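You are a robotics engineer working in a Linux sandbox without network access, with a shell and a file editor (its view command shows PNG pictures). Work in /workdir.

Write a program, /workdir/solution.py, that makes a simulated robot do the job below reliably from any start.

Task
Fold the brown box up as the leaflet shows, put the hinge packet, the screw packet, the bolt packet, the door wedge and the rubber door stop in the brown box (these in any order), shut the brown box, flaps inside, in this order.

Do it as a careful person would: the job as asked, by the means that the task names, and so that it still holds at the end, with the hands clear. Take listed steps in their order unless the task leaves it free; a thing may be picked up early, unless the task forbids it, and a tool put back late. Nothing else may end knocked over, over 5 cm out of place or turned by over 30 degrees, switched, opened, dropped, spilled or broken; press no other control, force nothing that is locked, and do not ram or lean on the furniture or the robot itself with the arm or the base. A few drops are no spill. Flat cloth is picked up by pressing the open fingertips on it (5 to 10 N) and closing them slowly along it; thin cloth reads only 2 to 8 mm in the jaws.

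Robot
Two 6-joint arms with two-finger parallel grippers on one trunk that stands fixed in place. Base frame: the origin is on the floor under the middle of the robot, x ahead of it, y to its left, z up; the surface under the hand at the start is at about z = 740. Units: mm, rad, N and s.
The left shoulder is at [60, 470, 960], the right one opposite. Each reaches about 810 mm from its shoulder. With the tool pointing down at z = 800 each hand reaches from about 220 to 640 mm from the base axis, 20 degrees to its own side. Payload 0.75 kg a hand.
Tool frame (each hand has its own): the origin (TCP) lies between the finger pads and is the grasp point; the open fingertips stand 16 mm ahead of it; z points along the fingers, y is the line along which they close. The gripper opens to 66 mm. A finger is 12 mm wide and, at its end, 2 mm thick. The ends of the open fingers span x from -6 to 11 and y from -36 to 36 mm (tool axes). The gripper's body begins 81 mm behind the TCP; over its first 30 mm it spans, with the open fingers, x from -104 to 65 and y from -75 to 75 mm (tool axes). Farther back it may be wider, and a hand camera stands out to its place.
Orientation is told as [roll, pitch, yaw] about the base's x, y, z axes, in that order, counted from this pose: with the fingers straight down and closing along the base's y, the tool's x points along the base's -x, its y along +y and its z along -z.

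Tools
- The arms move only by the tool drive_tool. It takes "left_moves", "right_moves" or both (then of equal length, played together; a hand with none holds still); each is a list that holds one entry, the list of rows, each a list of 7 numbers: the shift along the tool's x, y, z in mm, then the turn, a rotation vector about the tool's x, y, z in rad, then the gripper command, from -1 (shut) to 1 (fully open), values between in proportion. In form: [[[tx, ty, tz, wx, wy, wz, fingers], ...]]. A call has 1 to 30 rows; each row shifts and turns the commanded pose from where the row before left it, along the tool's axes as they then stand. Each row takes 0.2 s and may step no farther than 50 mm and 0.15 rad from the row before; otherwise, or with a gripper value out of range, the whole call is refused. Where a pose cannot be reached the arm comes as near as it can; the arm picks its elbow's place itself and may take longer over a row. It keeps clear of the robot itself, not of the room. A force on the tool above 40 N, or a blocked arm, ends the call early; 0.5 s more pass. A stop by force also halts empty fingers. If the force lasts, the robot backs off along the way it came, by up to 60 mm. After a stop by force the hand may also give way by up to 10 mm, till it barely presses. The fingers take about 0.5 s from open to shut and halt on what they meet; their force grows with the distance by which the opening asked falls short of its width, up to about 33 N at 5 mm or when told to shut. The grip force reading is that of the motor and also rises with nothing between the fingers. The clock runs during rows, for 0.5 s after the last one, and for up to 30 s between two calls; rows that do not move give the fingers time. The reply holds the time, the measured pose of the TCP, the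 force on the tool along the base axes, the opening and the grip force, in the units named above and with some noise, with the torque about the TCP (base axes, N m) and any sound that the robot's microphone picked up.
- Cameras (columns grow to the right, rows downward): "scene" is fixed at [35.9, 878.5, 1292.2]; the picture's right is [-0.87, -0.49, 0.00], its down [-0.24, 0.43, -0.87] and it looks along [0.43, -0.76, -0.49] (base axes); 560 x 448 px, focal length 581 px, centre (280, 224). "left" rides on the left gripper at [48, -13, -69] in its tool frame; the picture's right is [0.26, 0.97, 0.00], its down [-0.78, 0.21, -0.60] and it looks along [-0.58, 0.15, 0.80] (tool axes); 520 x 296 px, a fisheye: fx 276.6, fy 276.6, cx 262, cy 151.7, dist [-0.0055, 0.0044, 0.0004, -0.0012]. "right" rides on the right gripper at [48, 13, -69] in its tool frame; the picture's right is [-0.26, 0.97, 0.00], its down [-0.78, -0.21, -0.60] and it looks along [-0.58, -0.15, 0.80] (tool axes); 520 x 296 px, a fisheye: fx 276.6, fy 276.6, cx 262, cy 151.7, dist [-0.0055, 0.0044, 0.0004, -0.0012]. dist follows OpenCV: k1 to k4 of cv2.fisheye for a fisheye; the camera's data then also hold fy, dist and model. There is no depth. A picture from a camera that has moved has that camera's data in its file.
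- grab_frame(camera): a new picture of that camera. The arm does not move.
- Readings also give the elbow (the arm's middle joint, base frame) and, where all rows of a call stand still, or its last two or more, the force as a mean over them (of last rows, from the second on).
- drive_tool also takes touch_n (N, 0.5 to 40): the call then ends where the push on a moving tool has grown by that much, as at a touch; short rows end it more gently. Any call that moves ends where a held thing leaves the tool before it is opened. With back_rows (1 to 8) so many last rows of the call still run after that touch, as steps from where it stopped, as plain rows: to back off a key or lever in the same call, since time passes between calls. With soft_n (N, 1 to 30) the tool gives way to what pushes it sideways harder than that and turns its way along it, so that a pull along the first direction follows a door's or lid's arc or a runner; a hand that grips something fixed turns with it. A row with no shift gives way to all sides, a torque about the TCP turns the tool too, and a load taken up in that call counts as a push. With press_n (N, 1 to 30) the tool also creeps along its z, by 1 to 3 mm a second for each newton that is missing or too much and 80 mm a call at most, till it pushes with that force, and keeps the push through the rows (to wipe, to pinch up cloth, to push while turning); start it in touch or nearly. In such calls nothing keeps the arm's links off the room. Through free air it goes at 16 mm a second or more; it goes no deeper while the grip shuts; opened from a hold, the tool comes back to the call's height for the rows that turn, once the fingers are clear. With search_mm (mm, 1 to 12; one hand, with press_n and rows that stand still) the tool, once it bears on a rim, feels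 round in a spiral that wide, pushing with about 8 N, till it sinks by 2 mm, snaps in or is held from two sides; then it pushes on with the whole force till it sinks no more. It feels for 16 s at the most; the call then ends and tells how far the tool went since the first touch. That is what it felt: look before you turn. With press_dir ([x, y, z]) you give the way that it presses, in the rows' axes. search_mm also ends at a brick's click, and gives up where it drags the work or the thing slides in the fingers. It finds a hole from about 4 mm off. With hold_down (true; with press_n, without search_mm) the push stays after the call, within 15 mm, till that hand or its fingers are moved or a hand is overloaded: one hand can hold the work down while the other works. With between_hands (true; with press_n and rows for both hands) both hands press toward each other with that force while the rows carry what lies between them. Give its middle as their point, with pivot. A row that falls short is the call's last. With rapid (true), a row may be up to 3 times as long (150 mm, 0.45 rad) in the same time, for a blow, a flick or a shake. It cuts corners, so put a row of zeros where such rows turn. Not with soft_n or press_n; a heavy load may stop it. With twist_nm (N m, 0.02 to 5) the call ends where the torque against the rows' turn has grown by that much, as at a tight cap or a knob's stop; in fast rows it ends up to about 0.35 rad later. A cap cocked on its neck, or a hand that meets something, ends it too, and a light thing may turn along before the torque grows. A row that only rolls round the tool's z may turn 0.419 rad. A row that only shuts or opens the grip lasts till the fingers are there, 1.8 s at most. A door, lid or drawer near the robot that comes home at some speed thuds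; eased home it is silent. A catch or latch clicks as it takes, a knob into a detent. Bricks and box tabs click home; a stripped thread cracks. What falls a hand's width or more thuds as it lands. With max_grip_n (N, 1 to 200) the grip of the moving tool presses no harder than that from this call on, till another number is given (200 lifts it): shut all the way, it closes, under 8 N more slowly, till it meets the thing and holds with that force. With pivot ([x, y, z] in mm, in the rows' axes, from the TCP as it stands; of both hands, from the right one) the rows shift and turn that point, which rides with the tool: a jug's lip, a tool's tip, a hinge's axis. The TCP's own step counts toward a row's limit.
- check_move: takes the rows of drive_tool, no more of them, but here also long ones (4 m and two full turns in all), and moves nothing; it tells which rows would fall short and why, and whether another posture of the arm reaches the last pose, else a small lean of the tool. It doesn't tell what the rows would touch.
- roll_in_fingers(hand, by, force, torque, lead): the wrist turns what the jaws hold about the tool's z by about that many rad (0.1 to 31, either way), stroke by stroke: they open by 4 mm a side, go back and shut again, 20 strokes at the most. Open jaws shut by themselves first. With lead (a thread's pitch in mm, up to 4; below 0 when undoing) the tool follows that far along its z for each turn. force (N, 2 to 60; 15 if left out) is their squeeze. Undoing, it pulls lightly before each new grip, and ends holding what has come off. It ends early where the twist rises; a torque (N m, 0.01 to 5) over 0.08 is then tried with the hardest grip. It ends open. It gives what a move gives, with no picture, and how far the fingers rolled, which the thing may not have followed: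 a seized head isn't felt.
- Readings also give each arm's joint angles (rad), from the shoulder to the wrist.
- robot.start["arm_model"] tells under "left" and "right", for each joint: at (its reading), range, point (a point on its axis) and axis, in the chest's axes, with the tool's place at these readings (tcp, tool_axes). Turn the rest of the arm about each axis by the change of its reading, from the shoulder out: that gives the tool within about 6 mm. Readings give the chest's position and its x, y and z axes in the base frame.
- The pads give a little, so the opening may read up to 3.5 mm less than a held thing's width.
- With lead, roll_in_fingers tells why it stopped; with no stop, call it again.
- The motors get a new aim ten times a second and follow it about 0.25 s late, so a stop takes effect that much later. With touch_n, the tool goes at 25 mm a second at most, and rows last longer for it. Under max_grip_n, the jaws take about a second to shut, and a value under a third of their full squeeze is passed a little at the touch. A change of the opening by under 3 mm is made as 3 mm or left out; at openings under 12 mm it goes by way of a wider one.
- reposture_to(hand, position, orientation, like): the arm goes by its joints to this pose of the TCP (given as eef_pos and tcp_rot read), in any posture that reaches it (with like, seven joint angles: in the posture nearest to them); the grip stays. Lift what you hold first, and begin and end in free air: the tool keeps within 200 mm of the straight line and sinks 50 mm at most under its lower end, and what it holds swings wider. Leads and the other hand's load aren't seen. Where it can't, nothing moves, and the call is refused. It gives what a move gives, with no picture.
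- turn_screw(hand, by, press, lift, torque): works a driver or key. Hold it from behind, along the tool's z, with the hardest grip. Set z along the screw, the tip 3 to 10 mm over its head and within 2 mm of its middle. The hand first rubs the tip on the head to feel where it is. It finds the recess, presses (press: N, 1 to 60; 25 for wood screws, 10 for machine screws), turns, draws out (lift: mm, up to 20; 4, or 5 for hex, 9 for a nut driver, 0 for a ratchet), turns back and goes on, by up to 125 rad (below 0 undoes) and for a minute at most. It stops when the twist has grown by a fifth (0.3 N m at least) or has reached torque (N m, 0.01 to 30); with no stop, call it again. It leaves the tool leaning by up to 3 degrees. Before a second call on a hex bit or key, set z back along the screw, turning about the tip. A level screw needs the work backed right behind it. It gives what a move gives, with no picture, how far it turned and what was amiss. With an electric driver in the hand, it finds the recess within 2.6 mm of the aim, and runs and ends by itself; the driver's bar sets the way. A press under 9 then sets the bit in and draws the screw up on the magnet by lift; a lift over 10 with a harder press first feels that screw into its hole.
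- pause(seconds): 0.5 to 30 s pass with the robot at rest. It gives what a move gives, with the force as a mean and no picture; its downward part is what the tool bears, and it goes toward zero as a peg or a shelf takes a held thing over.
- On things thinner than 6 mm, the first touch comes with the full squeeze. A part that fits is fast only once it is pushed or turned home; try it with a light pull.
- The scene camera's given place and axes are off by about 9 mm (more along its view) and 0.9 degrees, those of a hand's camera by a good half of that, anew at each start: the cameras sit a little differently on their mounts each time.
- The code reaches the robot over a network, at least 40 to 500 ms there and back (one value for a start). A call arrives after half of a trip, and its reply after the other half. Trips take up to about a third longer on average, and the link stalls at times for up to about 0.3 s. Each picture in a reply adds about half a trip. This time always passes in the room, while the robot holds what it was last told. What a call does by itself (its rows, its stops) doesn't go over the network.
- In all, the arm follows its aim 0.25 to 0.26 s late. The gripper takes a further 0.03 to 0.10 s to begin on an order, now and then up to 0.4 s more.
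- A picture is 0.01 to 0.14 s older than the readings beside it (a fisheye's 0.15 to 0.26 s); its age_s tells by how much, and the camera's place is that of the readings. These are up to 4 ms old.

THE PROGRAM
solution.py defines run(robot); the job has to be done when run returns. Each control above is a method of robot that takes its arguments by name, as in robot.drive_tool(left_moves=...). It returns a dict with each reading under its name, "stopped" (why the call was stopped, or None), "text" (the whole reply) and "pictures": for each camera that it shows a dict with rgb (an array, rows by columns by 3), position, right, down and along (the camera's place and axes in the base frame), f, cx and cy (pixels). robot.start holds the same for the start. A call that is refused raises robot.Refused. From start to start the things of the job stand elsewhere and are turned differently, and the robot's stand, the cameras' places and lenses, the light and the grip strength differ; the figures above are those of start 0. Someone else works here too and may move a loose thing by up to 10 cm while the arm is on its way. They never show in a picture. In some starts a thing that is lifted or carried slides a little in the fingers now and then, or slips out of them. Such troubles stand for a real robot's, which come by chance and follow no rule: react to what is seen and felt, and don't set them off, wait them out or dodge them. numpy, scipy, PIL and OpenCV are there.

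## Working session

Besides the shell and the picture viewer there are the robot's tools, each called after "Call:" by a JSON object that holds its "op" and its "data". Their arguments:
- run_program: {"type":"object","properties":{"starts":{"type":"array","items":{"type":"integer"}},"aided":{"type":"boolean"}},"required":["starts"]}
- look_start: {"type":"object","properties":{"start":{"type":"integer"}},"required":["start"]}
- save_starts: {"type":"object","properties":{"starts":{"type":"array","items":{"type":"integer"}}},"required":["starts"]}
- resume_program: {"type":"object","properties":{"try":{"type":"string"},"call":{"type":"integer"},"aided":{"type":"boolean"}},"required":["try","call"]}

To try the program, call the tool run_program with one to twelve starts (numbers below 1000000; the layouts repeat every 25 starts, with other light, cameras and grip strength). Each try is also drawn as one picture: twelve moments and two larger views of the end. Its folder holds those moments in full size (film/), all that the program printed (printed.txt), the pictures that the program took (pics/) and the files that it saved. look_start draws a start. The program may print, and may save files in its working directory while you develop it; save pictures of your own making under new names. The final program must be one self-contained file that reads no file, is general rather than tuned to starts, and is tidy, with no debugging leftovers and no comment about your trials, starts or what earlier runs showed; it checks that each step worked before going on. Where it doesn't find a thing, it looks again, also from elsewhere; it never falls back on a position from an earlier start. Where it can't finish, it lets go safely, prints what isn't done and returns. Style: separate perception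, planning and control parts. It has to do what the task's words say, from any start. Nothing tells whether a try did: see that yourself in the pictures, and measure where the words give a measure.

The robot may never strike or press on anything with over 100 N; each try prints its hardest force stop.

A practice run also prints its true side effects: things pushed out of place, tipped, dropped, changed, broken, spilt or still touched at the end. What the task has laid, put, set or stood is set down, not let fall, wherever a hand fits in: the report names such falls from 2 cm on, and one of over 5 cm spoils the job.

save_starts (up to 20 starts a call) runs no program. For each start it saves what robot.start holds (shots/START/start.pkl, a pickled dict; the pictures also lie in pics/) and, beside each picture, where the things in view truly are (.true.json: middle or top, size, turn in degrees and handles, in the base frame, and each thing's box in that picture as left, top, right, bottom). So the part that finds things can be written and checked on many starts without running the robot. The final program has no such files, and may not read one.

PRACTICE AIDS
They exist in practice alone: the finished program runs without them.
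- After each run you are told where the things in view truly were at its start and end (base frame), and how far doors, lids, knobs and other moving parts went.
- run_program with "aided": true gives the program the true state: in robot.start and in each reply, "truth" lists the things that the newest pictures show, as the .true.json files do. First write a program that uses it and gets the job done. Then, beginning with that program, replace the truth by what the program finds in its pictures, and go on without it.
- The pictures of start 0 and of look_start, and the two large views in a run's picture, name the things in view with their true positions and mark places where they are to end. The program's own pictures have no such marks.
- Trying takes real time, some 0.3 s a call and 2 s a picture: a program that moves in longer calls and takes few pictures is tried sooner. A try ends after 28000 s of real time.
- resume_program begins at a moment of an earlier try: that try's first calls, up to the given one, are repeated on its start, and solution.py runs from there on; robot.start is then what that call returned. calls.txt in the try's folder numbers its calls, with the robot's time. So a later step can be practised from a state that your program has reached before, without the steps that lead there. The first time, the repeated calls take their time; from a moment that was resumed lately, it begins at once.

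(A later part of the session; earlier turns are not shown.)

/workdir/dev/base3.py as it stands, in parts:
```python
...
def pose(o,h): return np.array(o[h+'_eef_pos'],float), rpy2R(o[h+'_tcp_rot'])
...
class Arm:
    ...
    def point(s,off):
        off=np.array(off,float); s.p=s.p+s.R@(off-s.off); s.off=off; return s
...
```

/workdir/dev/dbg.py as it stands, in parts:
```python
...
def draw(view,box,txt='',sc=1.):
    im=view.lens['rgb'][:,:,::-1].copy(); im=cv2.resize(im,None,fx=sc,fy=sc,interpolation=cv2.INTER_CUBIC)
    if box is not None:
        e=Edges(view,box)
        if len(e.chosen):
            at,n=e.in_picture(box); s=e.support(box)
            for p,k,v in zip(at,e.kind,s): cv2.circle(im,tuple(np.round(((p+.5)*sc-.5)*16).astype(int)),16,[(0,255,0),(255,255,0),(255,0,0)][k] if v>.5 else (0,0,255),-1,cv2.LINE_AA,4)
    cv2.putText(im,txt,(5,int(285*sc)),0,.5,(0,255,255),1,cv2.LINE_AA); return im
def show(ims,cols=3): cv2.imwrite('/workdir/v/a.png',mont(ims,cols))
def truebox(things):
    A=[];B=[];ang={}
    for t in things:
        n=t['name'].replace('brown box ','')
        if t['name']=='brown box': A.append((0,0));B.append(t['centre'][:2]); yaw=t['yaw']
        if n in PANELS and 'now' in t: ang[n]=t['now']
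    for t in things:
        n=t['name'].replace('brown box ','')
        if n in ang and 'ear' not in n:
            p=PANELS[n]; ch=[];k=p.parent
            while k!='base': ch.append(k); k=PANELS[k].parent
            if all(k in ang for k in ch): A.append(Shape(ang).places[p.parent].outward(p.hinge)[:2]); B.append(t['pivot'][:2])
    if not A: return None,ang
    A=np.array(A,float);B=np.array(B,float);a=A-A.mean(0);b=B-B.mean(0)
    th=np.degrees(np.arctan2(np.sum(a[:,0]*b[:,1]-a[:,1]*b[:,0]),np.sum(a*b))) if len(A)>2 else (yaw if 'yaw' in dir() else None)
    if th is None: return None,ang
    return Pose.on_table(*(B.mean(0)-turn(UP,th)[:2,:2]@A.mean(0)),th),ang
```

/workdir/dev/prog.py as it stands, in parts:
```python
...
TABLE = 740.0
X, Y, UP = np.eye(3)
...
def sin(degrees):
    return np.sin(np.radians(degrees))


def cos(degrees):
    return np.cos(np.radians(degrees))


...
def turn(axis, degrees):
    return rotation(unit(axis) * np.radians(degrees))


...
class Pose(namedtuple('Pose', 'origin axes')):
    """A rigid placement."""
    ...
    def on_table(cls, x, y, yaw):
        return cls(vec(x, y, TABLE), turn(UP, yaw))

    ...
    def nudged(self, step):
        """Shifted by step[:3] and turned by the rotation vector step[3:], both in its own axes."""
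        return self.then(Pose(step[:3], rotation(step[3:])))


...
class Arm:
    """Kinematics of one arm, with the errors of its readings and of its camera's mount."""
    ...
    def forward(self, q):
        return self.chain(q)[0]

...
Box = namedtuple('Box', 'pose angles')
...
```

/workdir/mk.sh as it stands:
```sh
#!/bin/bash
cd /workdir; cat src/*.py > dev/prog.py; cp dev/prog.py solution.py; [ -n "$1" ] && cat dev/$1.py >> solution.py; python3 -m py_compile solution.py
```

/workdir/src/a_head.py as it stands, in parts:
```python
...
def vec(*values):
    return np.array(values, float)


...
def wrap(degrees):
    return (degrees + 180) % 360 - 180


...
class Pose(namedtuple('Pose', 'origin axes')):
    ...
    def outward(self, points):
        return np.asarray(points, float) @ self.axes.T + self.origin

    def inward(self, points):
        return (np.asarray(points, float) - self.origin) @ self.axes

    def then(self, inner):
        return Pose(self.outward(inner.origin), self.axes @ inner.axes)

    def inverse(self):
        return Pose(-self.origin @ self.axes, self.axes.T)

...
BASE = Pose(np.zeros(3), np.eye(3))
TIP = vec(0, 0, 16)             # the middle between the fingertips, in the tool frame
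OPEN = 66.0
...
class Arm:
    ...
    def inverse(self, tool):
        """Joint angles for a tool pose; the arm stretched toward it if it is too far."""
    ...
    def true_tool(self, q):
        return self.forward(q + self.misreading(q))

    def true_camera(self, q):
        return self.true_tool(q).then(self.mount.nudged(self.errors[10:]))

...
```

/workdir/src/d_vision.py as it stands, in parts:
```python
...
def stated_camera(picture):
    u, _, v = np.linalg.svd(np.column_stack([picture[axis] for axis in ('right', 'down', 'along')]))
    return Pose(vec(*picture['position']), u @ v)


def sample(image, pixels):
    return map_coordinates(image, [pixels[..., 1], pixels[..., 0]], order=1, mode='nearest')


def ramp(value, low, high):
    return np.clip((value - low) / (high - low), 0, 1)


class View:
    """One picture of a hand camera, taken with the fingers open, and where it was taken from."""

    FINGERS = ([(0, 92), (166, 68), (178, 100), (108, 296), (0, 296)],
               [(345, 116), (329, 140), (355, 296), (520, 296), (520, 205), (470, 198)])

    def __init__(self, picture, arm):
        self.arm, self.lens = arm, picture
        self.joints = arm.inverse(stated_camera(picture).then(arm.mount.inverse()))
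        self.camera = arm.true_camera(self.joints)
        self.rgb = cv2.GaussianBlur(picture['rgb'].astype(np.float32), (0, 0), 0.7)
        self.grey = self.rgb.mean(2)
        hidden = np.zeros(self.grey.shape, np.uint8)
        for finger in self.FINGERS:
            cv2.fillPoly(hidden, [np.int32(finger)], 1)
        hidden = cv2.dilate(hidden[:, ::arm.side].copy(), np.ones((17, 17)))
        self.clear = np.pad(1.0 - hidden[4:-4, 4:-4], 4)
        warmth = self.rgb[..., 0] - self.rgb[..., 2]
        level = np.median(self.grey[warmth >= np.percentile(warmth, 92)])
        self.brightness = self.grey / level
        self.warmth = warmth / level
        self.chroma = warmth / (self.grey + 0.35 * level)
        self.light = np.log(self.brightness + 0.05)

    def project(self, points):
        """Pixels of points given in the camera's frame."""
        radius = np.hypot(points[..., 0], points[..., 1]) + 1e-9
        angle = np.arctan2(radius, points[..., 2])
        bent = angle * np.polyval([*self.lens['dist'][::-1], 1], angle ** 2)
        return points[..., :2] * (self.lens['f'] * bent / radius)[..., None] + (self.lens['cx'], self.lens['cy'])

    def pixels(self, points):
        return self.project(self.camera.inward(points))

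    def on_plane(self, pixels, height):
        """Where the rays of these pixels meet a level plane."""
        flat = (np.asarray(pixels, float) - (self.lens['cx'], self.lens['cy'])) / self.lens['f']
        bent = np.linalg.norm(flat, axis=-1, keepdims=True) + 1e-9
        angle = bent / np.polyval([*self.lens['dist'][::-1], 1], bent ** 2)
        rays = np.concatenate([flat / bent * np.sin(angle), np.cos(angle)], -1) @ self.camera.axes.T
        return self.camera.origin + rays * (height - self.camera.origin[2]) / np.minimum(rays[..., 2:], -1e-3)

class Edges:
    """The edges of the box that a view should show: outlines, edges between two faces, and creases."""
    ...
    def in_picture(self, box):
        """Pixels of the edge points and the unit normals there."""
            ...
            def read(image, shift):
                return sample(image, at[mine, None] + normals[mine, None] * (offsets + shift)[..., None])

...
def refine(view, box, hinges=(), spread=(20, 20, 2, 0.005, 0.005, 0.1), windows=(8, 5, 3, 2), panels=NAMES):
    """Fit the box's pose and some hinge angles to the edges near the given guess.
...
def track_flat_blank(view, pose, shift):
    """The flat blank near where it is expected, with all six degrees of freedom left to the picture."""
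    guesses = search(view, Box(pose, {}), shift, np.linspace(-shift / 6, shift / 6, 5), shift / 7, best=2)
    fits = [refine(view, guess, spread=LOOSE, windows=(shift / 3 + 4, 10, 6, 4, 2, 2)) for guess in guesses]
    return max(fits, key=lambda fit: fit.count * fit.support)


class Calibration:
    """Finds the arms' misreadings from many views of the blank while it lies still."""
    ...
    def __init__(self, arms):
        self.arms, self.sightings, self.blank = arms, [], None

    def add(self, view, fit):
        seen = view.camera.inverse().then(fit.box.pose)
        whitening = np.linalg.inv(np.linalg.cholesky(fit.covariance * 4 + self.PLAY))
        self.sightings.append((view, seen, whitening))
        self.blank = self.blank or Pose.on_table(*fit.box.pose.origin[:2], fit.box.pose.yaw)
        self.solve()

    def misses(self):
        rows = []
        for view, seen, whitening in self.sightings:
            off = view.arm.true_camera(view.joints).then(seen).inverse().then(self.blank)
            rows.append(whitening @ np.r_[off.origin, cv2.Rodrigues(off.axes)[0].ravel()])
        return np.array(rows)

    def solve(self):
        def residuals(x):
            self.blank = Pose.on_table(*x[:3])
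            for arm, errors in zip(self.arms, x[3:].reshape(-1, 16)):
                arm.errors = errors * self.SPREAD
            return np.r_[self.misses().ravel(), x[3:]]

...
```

View /workdir/v/a.png

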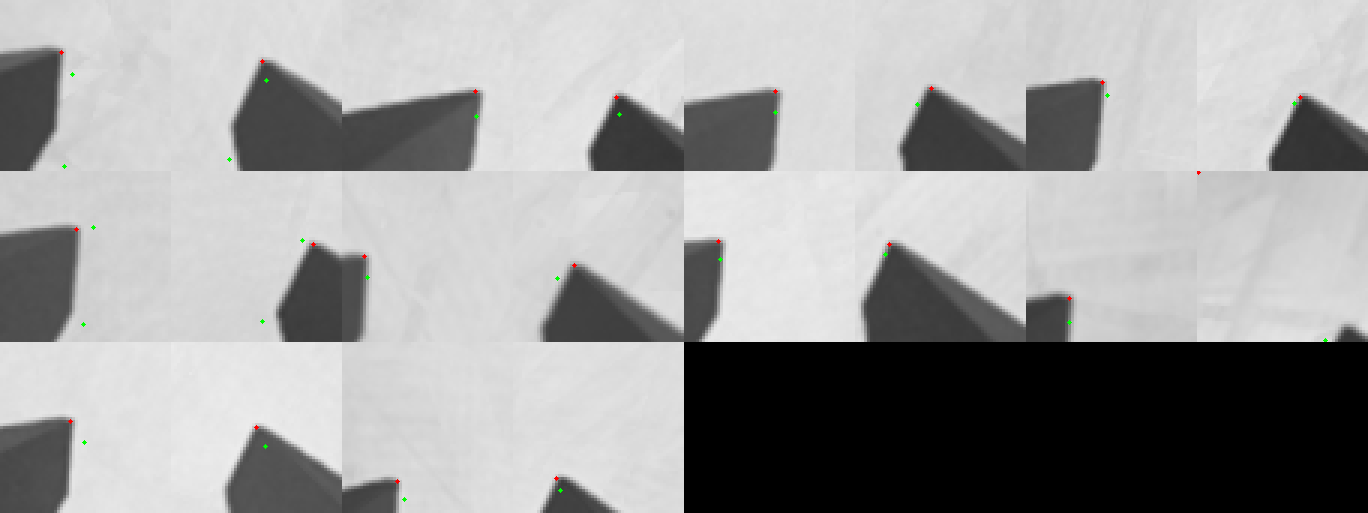

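```bash
cd /workdir; cat > dev/b6.py <<'E'
from dbg import *
def load(st):
    D=pickle.load(open(f'/workdir/dev/cal{st}.pkl','rb'))
    arms={h:Arm(h) for h in ('left','right')}; cal=Calibration(list(arms.values()))
    for h in arms: arms[h].mount=Pose(*D['mt'][h])
    for hh,pic,q,seen,cov in D['fits']:
        v=View(pic,arms[hh]); cal.sightings.append((v,Pose(*seen),np.linalg.inv(np.linalg.cholesky(cov*4+cal.PLAY))))
    cal.blank=Pose(*D['tb']); cal.solve(); cal.solve()
    L,M,T,mt=pickle.load(open(f'/workdir/runs/051_start{st}/log.pkl','rb'))
    return arms,cal,[l for l in L if 'pic' in l],T
if __name__=='__main__':
    arms,cal,L,T=load(7); ims=[]
    for k in (2,5,9,13,16,20):
        v=View(L[k]['pic'],arms[L[k]['h']]); ims.append(draw(v,Box(cal.blank,{}),str(k)))
        e=Edges(v,Box(cal.blank,{})); at,n=e.in_picture(Box(cal.blank,{})); m=e.kind==0
        print(k,[np.median(np.stack([sample(v.rgb[...,c],at[m]+n[m]*d) for c in range(3)],1),0) for d in (-4,4)])
    show(ims)
    arms,cal,L,T=load(21); a=arms['left']; m=a.mount.nudged(a.errors[10:]); v=View(L[0]['pic'],a)
    comp=np.percentile([View(l['pic'],a).brightness for l in L[:18]],80,axis=0); cv2.imwrite('/workdir/v/b.png',np.clip(comp*220,0,255)); pickle.dump(tuple(m),open('m21.pkl','wb'))
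E
cd dev; export OMP_NUM_THREADS=1 OPENBLAS_NUM_THREADS=1; python3 b6.py; head -5 ../runs/051_start7/calls.txt; tail -2 ../runs/051_start7/calls.txt; ls -la --time-style=full-iso ../runs/051_start*/printed.txt
```

```text
2 [array([253.86, 241.02, 189.21], dtype=float32), array([192.08, 188.52, 174.68], dtype=float32)]
5 [array([254.38, 253.95, 208.26], dtype=float32), array([217.71, 213.16, 196.28], dtype=float32)]
9 [array([254.19, 252.6 , 199.81], dtype=float32), array([207.7 , 203.12, 186.06], dtype=float32)]
13 [array([254.14, 252.24, 199.71], dtype=float32), array([214.39, 208.9 , 192.93], dtype=float32)]
16 [array([253.99, 237.14, 185.75], dtype=float32), array([191.32, 186.28, 172.02], dtype=float32)]
20 [array([225.32, 199.66, 157.97], dtype=float32), array([147.79, 147.46, 139.01], dtype=float32)]
1 2.5 s drive_tool
2 6.5 s drive_tool
3 6.8 s grab_frame
4 13.3 s drive_tool
5 13.6 s grab_frame
83 147.8 s drive_tool
84 150.4 s drive_tool
-rw-r--r-- 1 agent agent 2001 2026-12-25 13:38:03.350512160 +0000 ../runs/051_start12/printed.txt
-rw-r--r-- 1 agent agent 2001 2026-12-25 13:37:57.142511946 +0000 ../runs/051_start16/printed.txt
-rw-r--r-- 1 agent agent 2001 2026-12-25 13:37:56.102511911 +0000 ../runs/051_start21/printed.txt
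-rw-r--r-- 1 agent agent 2001 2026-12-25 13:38:30.422513093 +0000 ../runs/051_start5/printed.txt
-rw-r--r-- 1 agent agent 2001 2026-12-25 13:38:15.298512572 +0000 ../runs/051_start7/printed.txt[ WARN:0@12.721] global loadsave.cpp:1063 imwrite_ Unsupported depth image for selected encoder is fallbacked to CV_8U.
```

View /workdir/v/a.png

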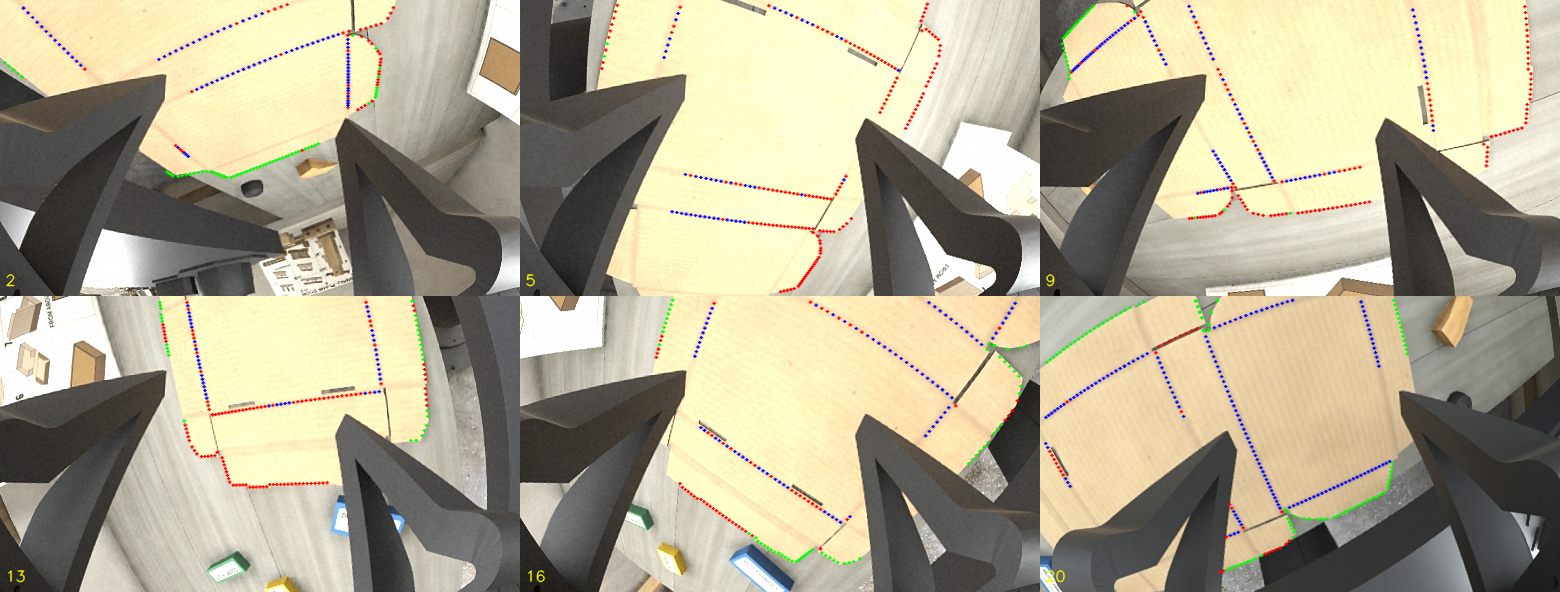

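View /workdir/v/b.png

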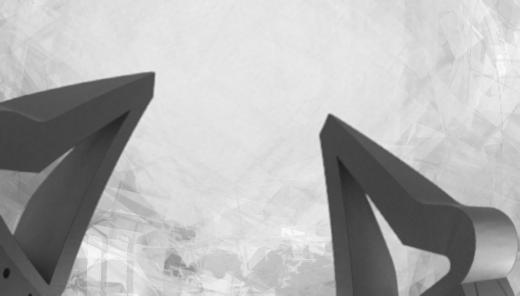

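```bash
cd /workdir; cat > dev/b7.py <<'E'
from dbg import *
import json
rows=[]
for st in range(25):
    o=pickle.load(open(f'/workdir/shots/{st}/start.pkl','rb'))
    for h in ('left','right'):
        rgb=o['pictures'][h]['rgb'].astype(float).reshape(-1,3); w=rgb[:,0]-rgb[:,2]
        top=o['pictures'][h]['rgb'][:110].astype(float).reshape(-1,3); wt=top[:,0]-top[:,2]
        rows.append((st,h[0],np.median(rgb[w>np.percentile(w,96)],0).astype(int),np.median(top[(wt<np.percentile(wt,40))&(top.mean(1)>70)],0).astype(int)))
for r in sorted(rows,key=lambda r:r[2].sum()): print(*r,end=' | ')
E
cd dev; python3 b7.py | sed 's/  */ /g'
```

```text
0 l [132 111 78] [90 88 78] | 19 r [138 115 86] [80 79 74] | 15 r [134 120 88] [160 166 159] | 19 l [155 130 100] [112 109 104] | 11 r [174 144 102] [96 91 79] | 8 l [180 152 111] [120 118 106] | 5 l [187 150 108] [126 115 103] | 4 r [193 150 104] [155 150 141] | 17 l [187 158 122] [141 137 130] | 1 l [192 159 124] [138 130 123] | 20 l [185 163 127] [132 134 127] | 23 l [194 165 123] [128 128 122] | 3 r [197 168 125] [113 111 101] | 23 r [201 169 125] [103 99 87] | 1 r [203 165 128] [113 105 98] | 17 r [201 166 129] [119 113 106] | 8 r [202 169 127] [114 110 99] | 16 r [201 170 135] [123 119 113] | 21 r [214 169 126] [112 101 89] | 0 r [210 177 129] [123 120 106] | 10 r [210 172 137] [121 115 109] | 14 r [205 181 137] [120 121 110] | 11 l [221 181 130] [143 133 117] | 9 l [221 184 140] [165 155 142] | 10 l [211 184 151] [152 153 153] | 5 r [221 187 140] [127 123 111] | 3 l [228 186 135] [153 143 128] | 12 l [222 190 137] [157 154 137] | 6 r [226 184 142] [125 116 107] | 14 l [223 191 145] [153 150 140] | 2 r [225 191 145] [147 140 127] | 24 r [233 190 139] [139 128 113] | 22 r [226 196 146] [154 151 135] | 6 l [248 188 134] [176 152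 130] | 4 l [226 194 151] [168 163 154] | 2 l [226 195 153] [156 154 147] | 7 r [223 197 154] [136 137 128] | 9 r [234 193 147] [148 139 126] | 15 l [231 199 151] [166 163 153] | 20 r [233 197 152] [131 126 114] | 24 l [228 204 157] [158 160 149] | 16 l [237 200 156] [163 155 150] | 22 l [242 204 148] [170 162 142] | 13 l [239 207 159] [167 163 154] | 21 l [248 210 164] [197 189 180] | 12 r [251 214 163] [157 153 139] | 13 r [249 217 169] [180 182 171] | 18 r [254 218 167] [168 164 151] | 7 l [252 232 179] [205 202 189] | 18 l [252 237 181] [212 204 189] | 
```

```bash
cd /workdir/dev; python3 - <<'E'
from dbg import *
m=Pose(*pickle.load(open('m21.pkl','rb'))); L,M,T,mt=pickle.load(open('/workdir/runs/051_start21/log.pkl','rb')); a=Arm('left'); a.mount=Pose(*mt['left']); v=View(L[0]['pic'],a)
v.camera=Pose(m.origin*[1,-1,-1],np.diag([1,-1,-1])@m.axes)
for px,s,tap in [((0,103),-1,1),((155,72),-1,1),((155,97),-1,0),((67,296),-1,0),((329,114),1,1),((320,135),1,0),((337,296),1,0),((468,203),1,1),((520,212),1,1)]:
    p=v.on_plane(px,-16)*[1,-1,-1]; r=p-m.origin; t=np.linspace(0.05,2,4000); P=m.origin+t[:,None]*r
    k=np.argmin(abs(P[:,1]*s-33.3-tap*.3*(16-P[:,2]))); print(px,P[k])
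print(a.mount)
E
```

```text
(0, 103) [ 22.12 -49.95 -39.4 ]
(155, 72) [  8.12 -33.05  16.78]
(155, 97) [ -3.99 -33.3   20.16]
(67, 296) [-15.16 -33.27 -56.84]
(329, 114) [ 7.67 33.28 16.08]
(320, 135) [-2.01 33.29 15.77]
(337, 296) [-13.13  33.3  -45.07]
(468, 203) [ 23.54  50.57 -41.56]
(520, 212) [ 31.58  53.66 -51.7 ]
Pose(origin=array([ 47.66, -12.6 , -69.68]), axes=array([[ 0.26, -0.78, -0.58],
       [ 0.97,  0.21,  0.15],
       [-0.  , -0.6 ,  0.8 ]]))
```

```bash
cd /workdir; python3 - <<'E'
p='src/d_vision.py'; s=open(p).read()
a=s.index('class View:'); b=s.index('    def project(self, points):')
s=s[:a]+'''class View:
    """One picture of a hand camera and where it was taken from."""

    def __init__(self, picture, arm, opening=OPEN):
        self.arm, self.lens = arm, picture
        self.joints = arm.inverse(stated_camera(picture).then(arm.mount.inverse()))
        self.camera = arm.true_camera(self.joints)
        self.clear = self._beside_fingers(picture['rgb'].shape[:2], opening)
        rgb = picture['rgb'].astype(np.float32)
        red, blue = rgb[..., 0], rgb[..., 2]
        red += ramp(red, 244, 252) * np.maximum(0, np.minimum(1.4 * blue - red, 1.2 * (red - blue)))     # overexposed card
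        self.rgb = cv2.GaussianBlur(rgb, (0, 0), 0.7)
        self.grey = self.rgb.mean(2)
        warmth = self.rgb[..., 0] - self.rgb[..., 2]
        level = np.median(self.grey[warmth >= np.percentile(warmth, 92)])
        self.brightness = self.grey / level
        self.warmth = warmth / level
        self.chroma = warmth / (self.grey + 0.35 * level)
        self.light = np.log(self.brightness + 0.05)

    def tool_pixels(self, points):
        return self.project(self.arm.mount.nudged(self.arm.errors[10:]).inward(points))

    def _beside_fingers(self, shape, opening):
        """1 where the picture is not hidden by the hand's own fingers, else 0."""
        back = np.linspace(0, 78, 7)[:, None]
        outline = np.vstack([(vec(8.2, 0, 16) + back * vec(0.255, 0.3, -1))[::-1],
                             vec(-2, 0, 16) + back * vec(-0.18, 0, -1), vec(0, 30, -75)]) + Y * opening / 2
        hidden = np.zeros(shape, np.uint8)
        for sign in (1, -1):
            cv2.fillPoly(hidden, [np.int32(self.tool_pixels(outline * [1, sign, 1]))], 1)
        return np.pad(1.0 - cv2.dilate(hidden, np.ones((13, 13)))[4:-4, 4:-4], 4)

'''+s[b:]
s=s.replace('''        self.arms, self.sightings, self.blank = arms, [], None
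''','''        self.arms, self.sightings, self.fingertips, self.blank = arms, [], [], None
''')
s=s.replace('''    def misses(self):
        rows = []''','''    def add_fingertips(self, arm):
        """The fingertips' corners, as they stand out dark against what the views have had behind them."""
        views = [view for view, _, _ in self.sightings if view.arm is arm]
        background = np.percentile([view.brightness for view in views], 80, axis=0)
        for y, way in ((-34.0, (1, -1)), (32.6, (-0.3, -1))):
            corner = vec(8.2, y * arm.side, 16)
            left, top = views[0].tool_pixels(corner).astype(int) - 24
            window = background[top:top + 49, left:left + 49]
            dark = np.argwhere(window < np.percentile(window, [2, 75]).mean())[:, ::-1]
            found = dark[np.argmax(dark @ (way[0] * arm.side, way[1]))]
            if found.min() > 0 and found.max() < 48:
                self.fingertips.append((views[0], corner, found + (left, top)))
        self.solve()

    def misses(self):
        rows = []''')
s=s.replace('''            return np.r_[self.misses().ravel(), x[3:]]''','''            tips = [(view.tool_pixels(corner) - pixel) / 1.2 for view, corner, pixel in self.fingertips]
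            return np.concatenate([self.misses().ravel(), x[3:], *tips])''')
open(p,'w').write(s)
p='src/a_head.py'; s=open(p).read()
s=s.replace("TIP = vec(0, 0, 16) ","TIP = vec(3, 0, 16) ")
open(p,'w').write(s)
E
./mk.sh; cat > dev/b3.py <<'E'
from dbg import *
r=sorted(glob.glob('/workdir/runs/051*'))
out={}
for r in r[int(sys.argv[1])::2]:
    L,M,T,mt=pickle.load(open(r+'/log.pkl','rb')); tb,_=truebox({t['name']:t for t in T+sum([l.get('truth',[]) for l in L[:10]],[])}.values())
    arms={h:Arm(h) for h in ('left','right')}
    for h in arms: arms[h].mount=Pose(*mt[h])
    cal=Calibration(list(arms.values())); t0=time.time(); P=[l for l in L if 'pic' in l]; use=[k for k in range(36) if k%18%2==0]
    for k in use:
        l=P[k]; v=View(l['pic'],arms[l['h']]); n=k%18
        f=track_flat_blank(v,cal.blank or tb,42 if n<5 else 21)
        if f.support<.8 or f.count<40: print('weak',k,f.support,f.count)
        else: cal.add(v,f)
    for a in arms.values(): cal.add_fingertips(a)
    print(r,round(time.time()-t0),len(cal.fingertips),'blank err',tb.inverse().then(cal.blank).origin,wrap(cal.blank.yaw-tb.yaw)); print(np.linalg.norm(cal.misses(),axis=1).round(1))
    E=[]
    for k in range(36):
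        if k in use: continue
        l=P[k]; v=View(l['pic'],arms[l['h']]); f=refine(v,Box(cal.blank,{}),spread=(20,20,3,.01,.01,.1)); p=v.on_plane([260,90],740)
        E.append(cal.blank.inward(p)-f.box.pose.inward(p))
    print('held-out rms',np.sqrt(np.mean(np.square(E),0)),np.abs(E).max(0))
    for h,a in arms.items():
        q=[l['q'] for l in L if 'touch' in l and l['h']==h][0]; print(h,np.degrees(a.errors[:10]),a.errors[10:13],np.degrees(a.errors[13:]),'  touch z',a.true_tool(q).outward([[2.5,-34,16],[2.5,34,16]])[:,2].min()-740)
    pickle.dump(({h:a.errors for h,a in arms.items()},tuple(cal.blank)),open('/workdir/dev/cal%s.pkl'%r.split('start')[1],'wb'))
E
cd dev; export OMP_NUM_THREADS=1 OPENBLAS_NUM_THREADS=1; (python3 b3.py 0 > o0 2>&1 & python3 b3.py 1 > o1 2>&1; wait); cat o0 o1
```

```text
weak 20 0.7307719949007597 103.03885128100713
/workdir/runs/051_start12 33 4 blank err [-0.6  -4.09  0.  ] 0.6434612676087568
[3.1 0.5 1.  1.7 1.4 1.6 2.  2.5 1.1 1.5 1.2 1.9 1.8 1.2 1.6 1.4 2. ]
held-out rms [0.63 1.44 0.87] [1.16 4.75 2.39]
left [-1.51 -0.43  0.3   2.22  1.06 -0.01  0.01  0.06 -0.09 -0.02] [3.49 3.79 3.45] [-0.09 -0.48 -0.4 ]   touch z 2.403689639918184
right [-0.65 -0.01 -0.68  3.13  0.29  1.05  0.    0.04  0.44 -0.09] [ 3.88  0.87 -9.28] [0.01 0.06 0.38]   touch z 4.143270910445722
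/workdir/runs/051_start21 38 4 blank err [-5.75 -3.95  0.  ] 0.49847400263280406
[1.8 1.5 0.9 2.  2.1 1.2 1.9 2.  1.  1.4 1.3 1.5 1.7 1.3 1.1 1.5 1.7 1.7]
held-out rms [0.96 1.03 1.37] [2.2  2.31 3.15]
left [-1.59  0.22  0.32  2.27 -0.53  1.32 -0.05 -0.05  0.15  0.12] [ 8.33  3.24 -3.18] [-0.08  0.22 -0.32]   touch z 2.684191071005557
right [-0.3   0.7  -0.72  2.05 -2.62 -0.61 -0.04  0.03  0.52 -0.11] [ 2.   -6.58 13.25] [0.26 0.07 0.32]   touch z 2.1306562125284927
/workdir/runs/051_start7 37 4 blank err [4.96 2.49 0.  ] -0.030993937551755835
[2.1 0.7 1.6 0.9 0.5 2.3 1.6 1.5 1.2 2.6 1.9 2.5 1.3 0.3 0.7 0.9 1.4 1.3]
held-out rms [0.8  0.77 0.52] [2.31 2.06 0.98]
left [-0.4  -0.38  0.47  1.27  1.04  1.73  0.01 -0.   -0.23  0.3 ] [ 3.62  1.41 -0.4 ] [-0.15 -0.16 -0.3 ]   touch z 2.890419546174712
right [-0.2   0.27 -0.12 -0.14  2.6   0.89 -0.01 -0.12  0.32  0.07] [-4.32 -3.92 -5.86] [-0.   -0.37  0.06]   touch z 1.866737268599195
/workdir/runs/051_start16 30 4 blank err [-6.31  1.19  0.  ] 0.2001214341982802
[2.2 1.6 2.2 1.4 1.6 1.6 2.1 2.3 2.4 2.7 1.3 1.3 2.1 1.1 2.2 1.6 1.4 2.1]
held-out rms [0.87 1.06 1.27] [1.51 2.12 3.07]
left [-2.04 -0.48  0.72  5.39 -0.86 -2.59  0.02 -0.17  0.23  0.19] [ 1.66  2.43 -7.56] [0.35 0.3  0.2 ]   touch z 2.5002457090903363
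right [-0.42 -0.63  0.06  1.1  -2.3   2.23  0.02  0.18  0.49 -0.06] [-0.44 -0.53  1.72] [-0.03  0.22  0.51]   touch z 3.686928557568649
/workdir/runs/051_start5 39 4 blank err [-1.13  4.04  0.  ] 0.21442340294754558
[7.  1.5 2.2 3.1 1.4 1.2 3.  1.4 1.  2.9 2.5 2.1 2.  1.  2.6 2.8 3.3 2.6]
held-out rms [0.9  1.37 1.35] [1.79 3.5  2.86]
left [ 0.19  0.92  0.31 -2.92  2.61 -0.03  0.   -0.33 -0.3   0.25] [-1.19  1.36  7.72] [-0.29  0.04  0.3 ]   touch z -0.9489278499484044
right [-1.42 -0.93  0.53  5.37 -0.82  0.59  0.04  0.08  0.05  0.69] [-4.34 -0.83  2.82] [-0.44 -0.19  0.11]   touch z 2.8110592165485286
```

```bash
cd /workdir; cat > dev/b6.py <<'E'
from dbg import *
def load(st):
    err,blank=pickle.load(open(f'/workdir/dev/cal{st}.pkl','rb'))
    L,M,T,mt=pickle.load(open(f'/workdir/runs/051_start{st}/log.pkl','rb'))
    arms={h:Arm(h) for h in ('left','right')}
    for h,a in arms.items(): a.mount=Pose(*mt[h]); a.errors=err[h]
    L=[l for l in L if 'pic' in l]; T={t['name']:t for t in T+sum([l['truth'] for l in L],[])}
    return arms,Pose(*blank),L,T
N=['hinge packet','screw packet','bolt packet','door wedge','rubber door stop']
if __name__=='__main__':
    ims=[]
    for st in (12,7,16,5,21):
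        arms,blank,L,T=load(st); V=[View(l['pic'],arms[l['h']]) for l in L]
        for n in N:
            c=vec(*T[n]['centre']); S=[(np.linalg.norm(v.camera.origin-c),k) for k,v in enumerate(V) if (sample(v.clear,v.pixels(c+np.array([[20,0,0],[-20,0,0],[0,20,0],[0,-20,0]])))>.9).all()]
            for d,k in (sorted(S)+[(0,0)]*2)[:2]:
                im=cv2.getRectSubPix(V[k].lens['rgb'][:,:,::-1].copy(),(76,76),tuple(map(float,V[k].pixels(c)))); ims.append(cv2.resize(im,None,fx=2,fy=2,interpolation=cv2.INTER_CUBIC)*(d>0))
    show(ims,10)
E
cd dev; python3 b6.py
```

```text
(no output)
```

View /workdir/v/a.png

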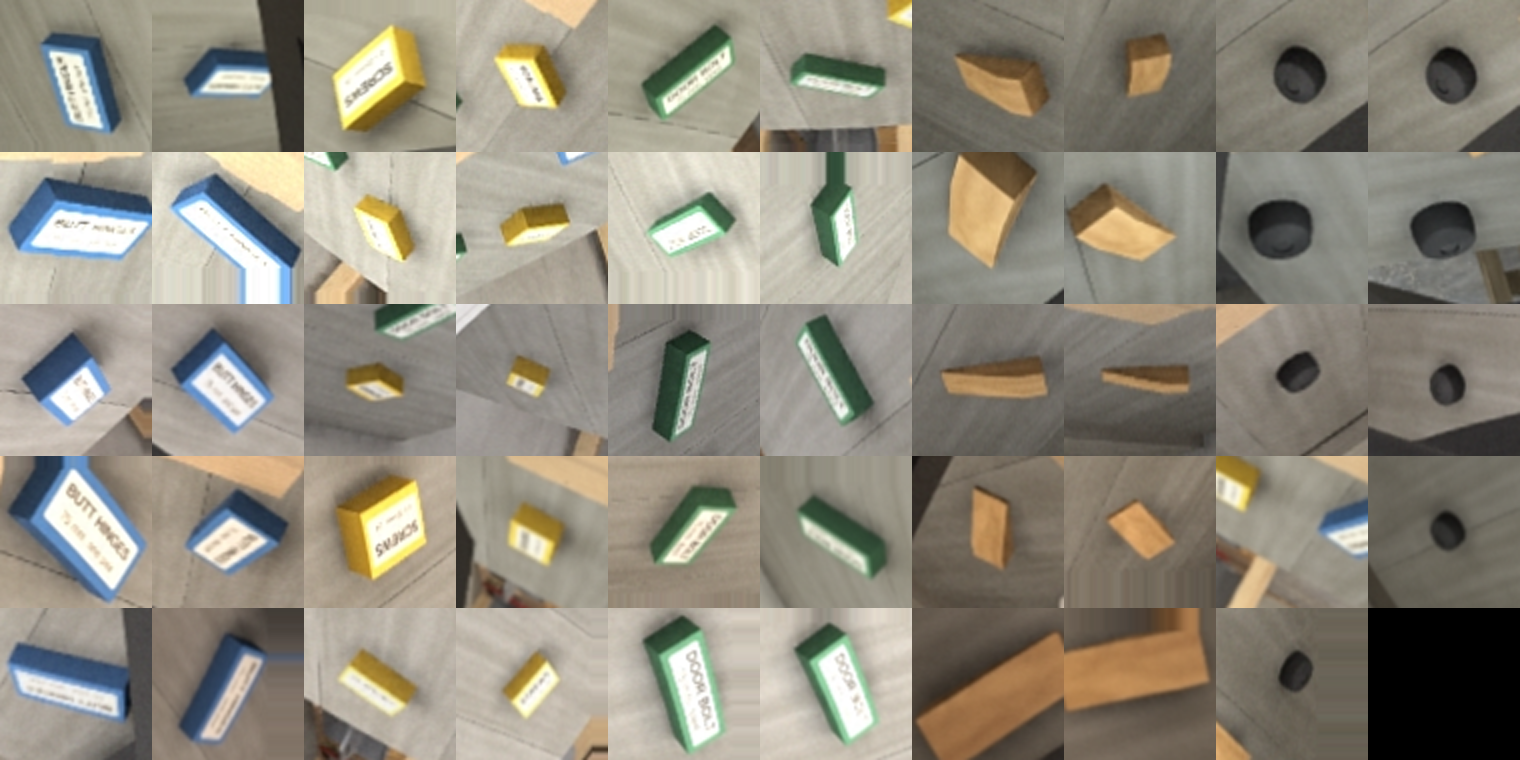

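```bash
cd /workdir; cat >> src/c_model.py <<'E'

# A stance is one way for a fitting to lie: its corners, long along x, and where along x it is best held.
Stance = namedtuple('Stance', 'corners hold')


def _block(length, width, height):
    return Stance(np.array([(x * length / 2, y * width / 2, z * height)
                            for x in (-1, 1) for y in (-1, 1) for z in (0, 1)]), 0.0)


def _packet(length, width, height):
    return [_block(length, width, height), _block(length, height, width)]


def _wedge():
    profile = [(-42, 0), (42, 0), (42, 2.5), (-28, 20), (-42, 20)]
    return [Stance(np.array([(x, y, z) for x, z in profile for y in (-15, 15)], float), -14.0)] + [
        Stance(np.array([(x, way * (y - 10), z) for x, y in profile for z in (0, 30)], float), -33.0) for way in (1, -1)]


def _puck():
    rings = np.array([(r * cos(a), r * sin(a), z) for a in range(0, 360, 15) for r, z in ((19, 0), (19, 16), (16.5, 20))])
    return [Stance(rings, 0.0), Stance(rings[:, [0, 2, 1]] + (0, -10, 19), 0.0)]


STANCES = {'hinge packet': _packet(84, 44, 19), 'screw packet': _packet(56, 40, 20), 'bolt packet': _packet(80, 32, 19),
           'door wedge': _wedge(), 'rubber door stop': _puck()}


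class Fitting(namedtuple('Fitting', 'name stance pose')):
    """One of the things to be packed, as it lies."""

    @property
    def corners(self):
        return self.pose.outward(self.stance.corners)

    @property
    def size(self):
        return np.ptp(self.stance.corners, axis=0)

    @property
    def is_round(self):
        return abs(self.size[0] - self.size[1]) < 1
E
cat >> src/d_vision.py <<'E'


def likeness(view, name):
    """A picture that is high where the colour is that of a fitting, and the levels at which to cut it."""
    red, green, blue = np.moveaxis(np.log(view.rgb + 12), -1, 0)
    yellow = 3 * green - blue - 2 * red
    return {'hinge packet': (blue - red, (0.05, 0.2, 0.35)),
            'bolt packet': (green - np.maximum(red, blue), (0.06, 0.11, 0.17)),
            'screw packet': (yellow, (0.2, 0.35, 0.5)),
            'door wedge': ((red - blue) * (yellow < 0.3), np.arange(0.34, 0.95, 0.06)),
            'rubber door stop': (-view.light * (view.chroma < 0.2), np.arange(0.5, 1.5, 0.15))}[name]


def fit_outline(view, outline, corners, floor):
    """The pose on a level floor in which a convex thing has this outline, and the misfit in pixels."""
    ways = np.array([(cos(a), sin(a)) for a in range(0, 360, 10)])
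    wanted = (outline @ ways.T).max(0)
    origin = view.on_plane((outline.min(0) + outline.max(0)) / 2, floor + corners[:, 2].max() / 2)
    origin[2], yaw = floor, 0.0
    for span, step in ((180, 10), (180, 6), (5, 0.5)):
        yaws = yaw + np.arange(-span, span, step)
        turned = np.array([corners @ turn(UP, each).T for each in yaws])
        reach, along_x, along_y = ((view.pixels(turned + origin + shift) @ ways.T).max(1) for shift in (0, X, Y))
        slope = np.stack([along_x - reach, along_y - reach, np.ones_like(reach)], -1)
        steps = np.linalg.solve(slope.mT @ slope + np.diag([1e-6, 1e-6, 12]), slope.mT @ (wanted - reach)[..., None])
        misfit = np.sqrt(np.mean((wanted - reach - (slope @ steps)[..., 0]) ** 2, 1))
        best = misfit.argmin()
        origin, yaw = origin + np.r_[np.clip(steps[best, :2, 0], -40, 40), 0], yaws[best]
    return Pose(origin, turn(UP, yaw)), misfit[best]


def find_fitting(view, name, floor=TABLE):
    """The named fitting if the view shows all of it, else None."""
    image, levels = likeness(view, name)
    full_area = np.prod(np.ptp(STANCES[name][0].corners, axis=0)[:2])
    found = []
    for level in levels:
        mask = cv2.morphologyEx((image > level).astype(np.uint8), cv2.MORPH_CLOSE, np.ones((3, 3)))
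        for contour in cv2.findContours(mask, cv2.RETR_LIST, cv2.CHAIN_APPROX_NONE)[0]:
            if len(contour) < 40 or cv2.contourArea(contour, True) > 0:
                continue
            hull = cv2.convexHull(contour)
            outline, area = hull[:, 0].astype(float), cv2.contourArea(hull)
            spot = view.on_plane(outline.mean(0), floor + 10)
            scale = view.lens['f'] / np.linalg.norm(spot - view.camera.origin)
            if scale < 0.5 or not 0.3 < area / scale ** 2 / full_area < 2.2 or sample(view.clear, outline).min() < 0.5 \
                    or cv2.contourArea(contour) < 0.8 * area * (name not in PACKETS) or not on_the_table(spot):
                continue
            for rarity, stance in enumerate(STANCES[name]):
                pose, misfit = fit_outline(view, outline, stance.corners, floor)
                found.append((misfit / (0.7 + 0.6 * scale) * (1.6 if rarity else 1), Fitting(name, stance, pose)))
    misfit, fitting = min(found, key=lambda pair: pair[0], default=(np.inf, None))
    DEBUG.append(misfit)
    return fitting if misfit < 1.2 else None


def on_the_table(point):
    return 150 < point[0] < 800 and abs(point[1]) < 750
DEBUG=[]
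E
python3 - <<'E'
p='/workdir/src/c_model.py'; s=open(p).read()
s=s.replace("""           'door wedge': _wedge(), 'rubber door stop': _puck()}
""","""           'door wedge': _wedge(), 'rubber door stop': _puck()}
PACKETS = [name for name in STANCES if 'packet' in name]
""")
open(p,'w').write(s)
E
./mk.sh; cat > dev/b8.py <<'E'
from b6 import *
import json
print({n:{tuple(t['size']) for st in range(25) for f in glob.glob(f'/workdir/shots/{st}/pics/*.true.json') for t in (lambda j:j if isinstance(j,list) else j.get('things',[]))(json.load(open(f))) if t['name']==n} for n in N})
ims=[]
for st in (12,7,16,5,21):
    arms,blank,L,T=load(st); V=[View(l['pic'],arms[l['h']]) for l in L]; t0=time.time()
    for n in N:
        c=vec(*T[n]['centre']); G=[];bad=[];miss=[]
        for k,v in enumerate(V):
            f=find_fitting(v,n); m=prog.DEBUG[-1]; cs=Pose.on_table(*c[:2],T[n]['yaw']).outward(STANCES[n][0].corners*1.25); vis=(sample(v.clear,v.pixels(np.r_[cs,[c]]))>.9).all() and np.linalg.norm(c-v.camera.origin)<520
            if f and np.linalg.norm((f.pose.origin-c)[:2])<25: G.append((*(f.pose.origin-c)[:2],(f.pose.yaw-T[n]['yaw']+90)%180-90 if 'wedge' not in n else wrap(f.pose.yaw-T[n]['yaw']),m,f.stance is not STANCES[n][0]))
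            elif f: bad.append((k,round(m,2),f.pose.origin[:2].round())); ims.append((v,f.pose.origin))
            elif vis: miss.append((k,round(m,2))); ims.append((v,c))
        G=np.array(G).reshape(-1,5); print(st,n[:6],len(G),*([np.median(G[:,:4],0),G[:,:3].std(0),G[:,3].max().round(2),G[:,4].sum()] if len(G) else []),'BAD'*bool(bad),*bad,'MISS'*bool(miss),*miss)
    print(time.time()-t0)
show([cv2.resize(cv2.getRectSubPix(v.lens['rgb'][:,:,::-1].copy(),(76,76),tuple(map(float,v.pixels(c)))),None,fx=2,fy=2) for v,c in ims][:40],10)
E
cd dev; python3 b8.py | sed 's/np.float64//g; s/array//g; s/  */ /g'
```

```text
{'hinge packet': {(84.0, 44.0, 19.0)}, 'screw packet': {(56.0, 40.0, 20.0)}, 'bolt packet': {(80.0, 32.0, 19.0)}, 'door wedge': {(84.0, 30.0, 20.0)}, 'rubber door stop': {(38.0, 38.0, 20.0)}}
12 hinge 4 [-0.84 7.59 0. 0.43] [1.12 2.47 0.5 ] 0.59 0.0 
12 screw 4 [-1.21 2.88 0.25 0.39] [1.74 0.77 1.27] 0.7 0.0 
12 bolt p 3 [-1.71 3.22 0.5 0.31] [1.14 5.14 1.03] 0.58 0.0 
12 door w 4 [6.32 3.18 1.25 0.35] [0.83 2.43 0.41] 0.51 0.0 BAD (28, (0.84), ([697., 148.])) (32, (1.06), ([702., 137.])) 
12 rubber 5 [ 3.93 5.6 18.5 0.45] [ 1.25 2.02 30.12] 0.49 0.0 
4.850250482559204
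7 hinge 4 [-5.53 -2.38 -0.25 0.35] [1.26 1.88 1.14] 0.39 0.0 
7 screw 3 [-5.5 -6.13 2.5 0.9 ] [0.09 4.23 2.01] 0.98 0.0 
7 bolt p 3 [-5.97 -4.81 0.5 0.44] [0.55 3.29 0.47] 0.58 0.0 
7 door w 5 [-5.61 -3.1 -1. 0.39] [0.73 1.25 1.12] 0.51 0.0 
7 rubber 7 [-4.74 0.45 61.5 0.46] [ 1.47 2.24 31.87] 0.61 0.0 
3.1235620975494385
16 hinge 3 [ 4.94 -0.17 0. 0.42] [0.95 0.77 0.47] 0.5 0.0 
16 screw 0 BAD (0, (0.98), ([358., 376.])) (12, (1.18), ([355., 377.])) (13, (0.34), ([355., 372.])) 
16 bolt p 4 [ 6.07 -3.15 0.25 0.38] [0.42 1.04 1.35] 1.18 0.0 
16 door w 3 [ 8.78 -4.49 1. 0.43] [1.2 2.18 3.3 ] 0.49 0.0 
16 rubber 2 [ 6.32 3.61 58.75 0.37] [ 1.52 0.38 18.75] 0.4 0.0 
2.8596863746643066
5 hinge 6 [-3.93 4.14 0.5 0.48] [1.8 4.07 0.61] 0.53 0.0 
5 screw 7 [-3.11 6.25 0. 0.6 ] [0.91 2.39 1.36] 0.67 0.0 BAD (0, (1.12), ([346., 350.])) 
5 bolt p 6 [-4.77 3.13 0.25 0.45] [1.76 1.14 2.32] 0.89 0.0 
5 door w 2 [ 1.31 1.1 -0.25 0.37] [1.73 1.85 0.25] 0.38 0.0 
5 rubber 0 
2.795271158218384
21 hinge 0 
21 screw 1 [ 2.77 -0.97 -10. 1.17] [0. 0. 0.] 1.17 0.0 
21 bolt p 2 [ 2.87 2.22 -0.75 0.72] [0.8 1.91 0.75] 1.02 0.0 
21 door w 4 [11.62 0.45 0. 0.36] [0.76 0.7 0.22] 0.37 0.0 
21 rubber 0 
2.244044780731201
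```

```bash
cd /workdir/dev; python3 - <<'E'
from b6 import *
for st in (12,7,16,5,21):
    arms,blank,L,T=load(st)
    for n in N+['brown box']:
        prev=None
        for k,l in enumerate(L):
            for t in l['truth']:
                if t['name']==n:
                    if prev and np.abs(np.subtract(prev[1]['centre'],t['centre'])).max()>3:
                        print(st,n,prev[0],prev[1]['centre'],prev[1]['yaw'],'->',k,t['centre'],t['yaw'])
                        for j in range(max(0,prev[0]-1),k+1): print('    ',j,L[j]['h'],arms[L[j]['h']].forward(L[j]['q']).origin.round())
                    prev=(k,t)
E
grep -i -h "moved\|someone" ../runs/051*/*.txt | head; ls ../runs/051_start16
```

```text
calls.txt
film
film.png
log.pkl
pics
printed.txt
solution.py
```

```bash
cd /workdir/dev; python3 - <<'E'
from b6 import *
for st in (16,5):
    arms,blank,L,T=load(st); n='screw packet'; print(T[n]); V=[View(l['pic'],arms[l['h']]) for l in L[:18]]
    print([(k,[t['centre'] for t in l['truth'] if t['name']==n]) for k,l in enumerate(L) if any(t['name']==n for t in l['truth'])])
    if st==16: ims=[draw(V[k],None,str(k)) for k in (0,12,13)]
    else: ims+=[draw(V[0],None)]
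arms,blank,L,T=load(12); ims+=[draw(View(L[k]['pic'],arms['right']),None) for k in (28,32)]
show(ims)
E
```

```text
{'name': 'screw packet', 'centre': [729.0, 370.0, 750.0], 'size': [56.0, 40.0, 20.0], 'yaw': -111.0, 'tilt': 0, 'foot_top_z': [740.0, 760.0]}
[(0, [[729.0, 370.0, 750.0]]), (1, [[729.0, 370.0, 750.0]]), (2, [[729.0, 370.0, 750.0]]), (3, [[729.0, 370.0, 750.0]]), (4, [[729.0, 370.0, 750.0]]), (5, [[729.0, 370.0, 750.0]]), (6, [[729.0, 370.0, 750.0]]), (7, [[729.0, 370.0, 750.0]]), (8, [[729.0, 370.0, 750.0]]), (9, [[729.0, 370.0, 750.0]]), (10, [[729.0, 370.0, 750.0]]), (11, [[729.0, 370.0, 750.0]]), (12, [[729.0, 370.0, 750.0]]), (13, [[729.0, 370.0, 750.0]]), (14, [[729.0, 370.0, 750.0]]), (15, [[729.0, 370.0, 750.0]]), (16, [[729.0, 370.0, 750.0]]), (17, [[729.0, 370.0, 750.0]]), (18, [[729.0, 370.0, 750.0]]), (19, [[729.0, 370.0, 750.0]]), (20, [[729.0, 370.0, 750.0]]), (21, [[729.0, 370.0, 750.0]]), (22, [[729.0, 370.0, 750.0]]), (23, [[729.0, 370.0, 750.0]]), (24, [[729.0, 370.0, 750.0]]), (25, [[729.0, 370.0, 750.0]]), (26, [[729.0, 370.0, 750.0]]), (27, [[729.0, 370.0, 750.0]]), (28, [[729.0, 370.0, 750.0]]), (29, [[729.0, 370.0, 750.0]]), (30, [[729.0, 370.0, 750.0]]), (31, [[729.0, 370.0, 750.0]]), (32, [[729.0, 370.0, 750.0]]), (33, [[729.0, 370.0, 750.0]]), (34, [[729.0, 370.0, 750.0]]), (35, [[729.0, 370.0, 750.0]])]
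{'name': 'screw packet', 'centre': [462.0, 401.0, 750.0], 'size': [56.0, 40.0, 20.0], 'yaw': -91.0, 'tilt': 0, 'foot_top_z': [740.0, 760.0]}
[(0, [[462.0, 401.0, 750.0]]), (1, [[462.0, 401.0, 750.0]]), (2, [[462.0, 401.0, 750.0]]), (3, [[462.0, 401.0, 750.0]]), (4, [[462.0, 401.0, 750.0]]), (5, [[462.0, 401.0, 750.0]]), (6, [[462.0, 401.0, 750.0]]), (7, [[462.0, 401.0, 750.0]]), (8, [[462.0, 401.0, 750.0]]), (9, [[462.0, 401.0, 750.0]]), (10, [[462.0, 401.0, 750.0]]), (11, [[462.0, 401.0, 750.0]]), (12, [[462.0, 401.0, 750.0]]), (13, [[462.0, 401.0, 750.0]]), (14, [[462.0, 401.0, 750.0]]), (15, [[462.0, 401.0, 750.0]]), (16, [[462.0, 401.0, 750.0]]), (17, [[462.0, 401.0, 750.0]]), (18, [[462.0, 401.0, 750.0]]), (19, [[462.0, 401.0, 750.0]]), (20, [[462.0, 401.0, 750.0]]), (21, [[462.0, 401.0, 750.0]]), (22, [[462.0, 401.0, 750.0]]), (23, [[462.0, 401.0, 750.0]]), (24, [[462.0, 401.0, 750.0]]), (25, [[462.0, 401.0, 750.0]]), (26, [[462.0, 401.0, 750.0]]), (27, [[462.0, 401.0, 750.0]]), (28, [[462.0, 401.0, 750.0]]), (29, [[462.0, 401.0, 750.0]]), (30, [[462.0, 401.0, 750.0]]), (31, [[462.0, 401.0, 750.0]]), (32, [[462.0, 401.0, 750.0]]), (33, [[462.0, 401.0, 750.0]]), (34, [[462.0, 401.0, 750.0]]), (35, [[462.0, 401.0, 750.0]])]
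```

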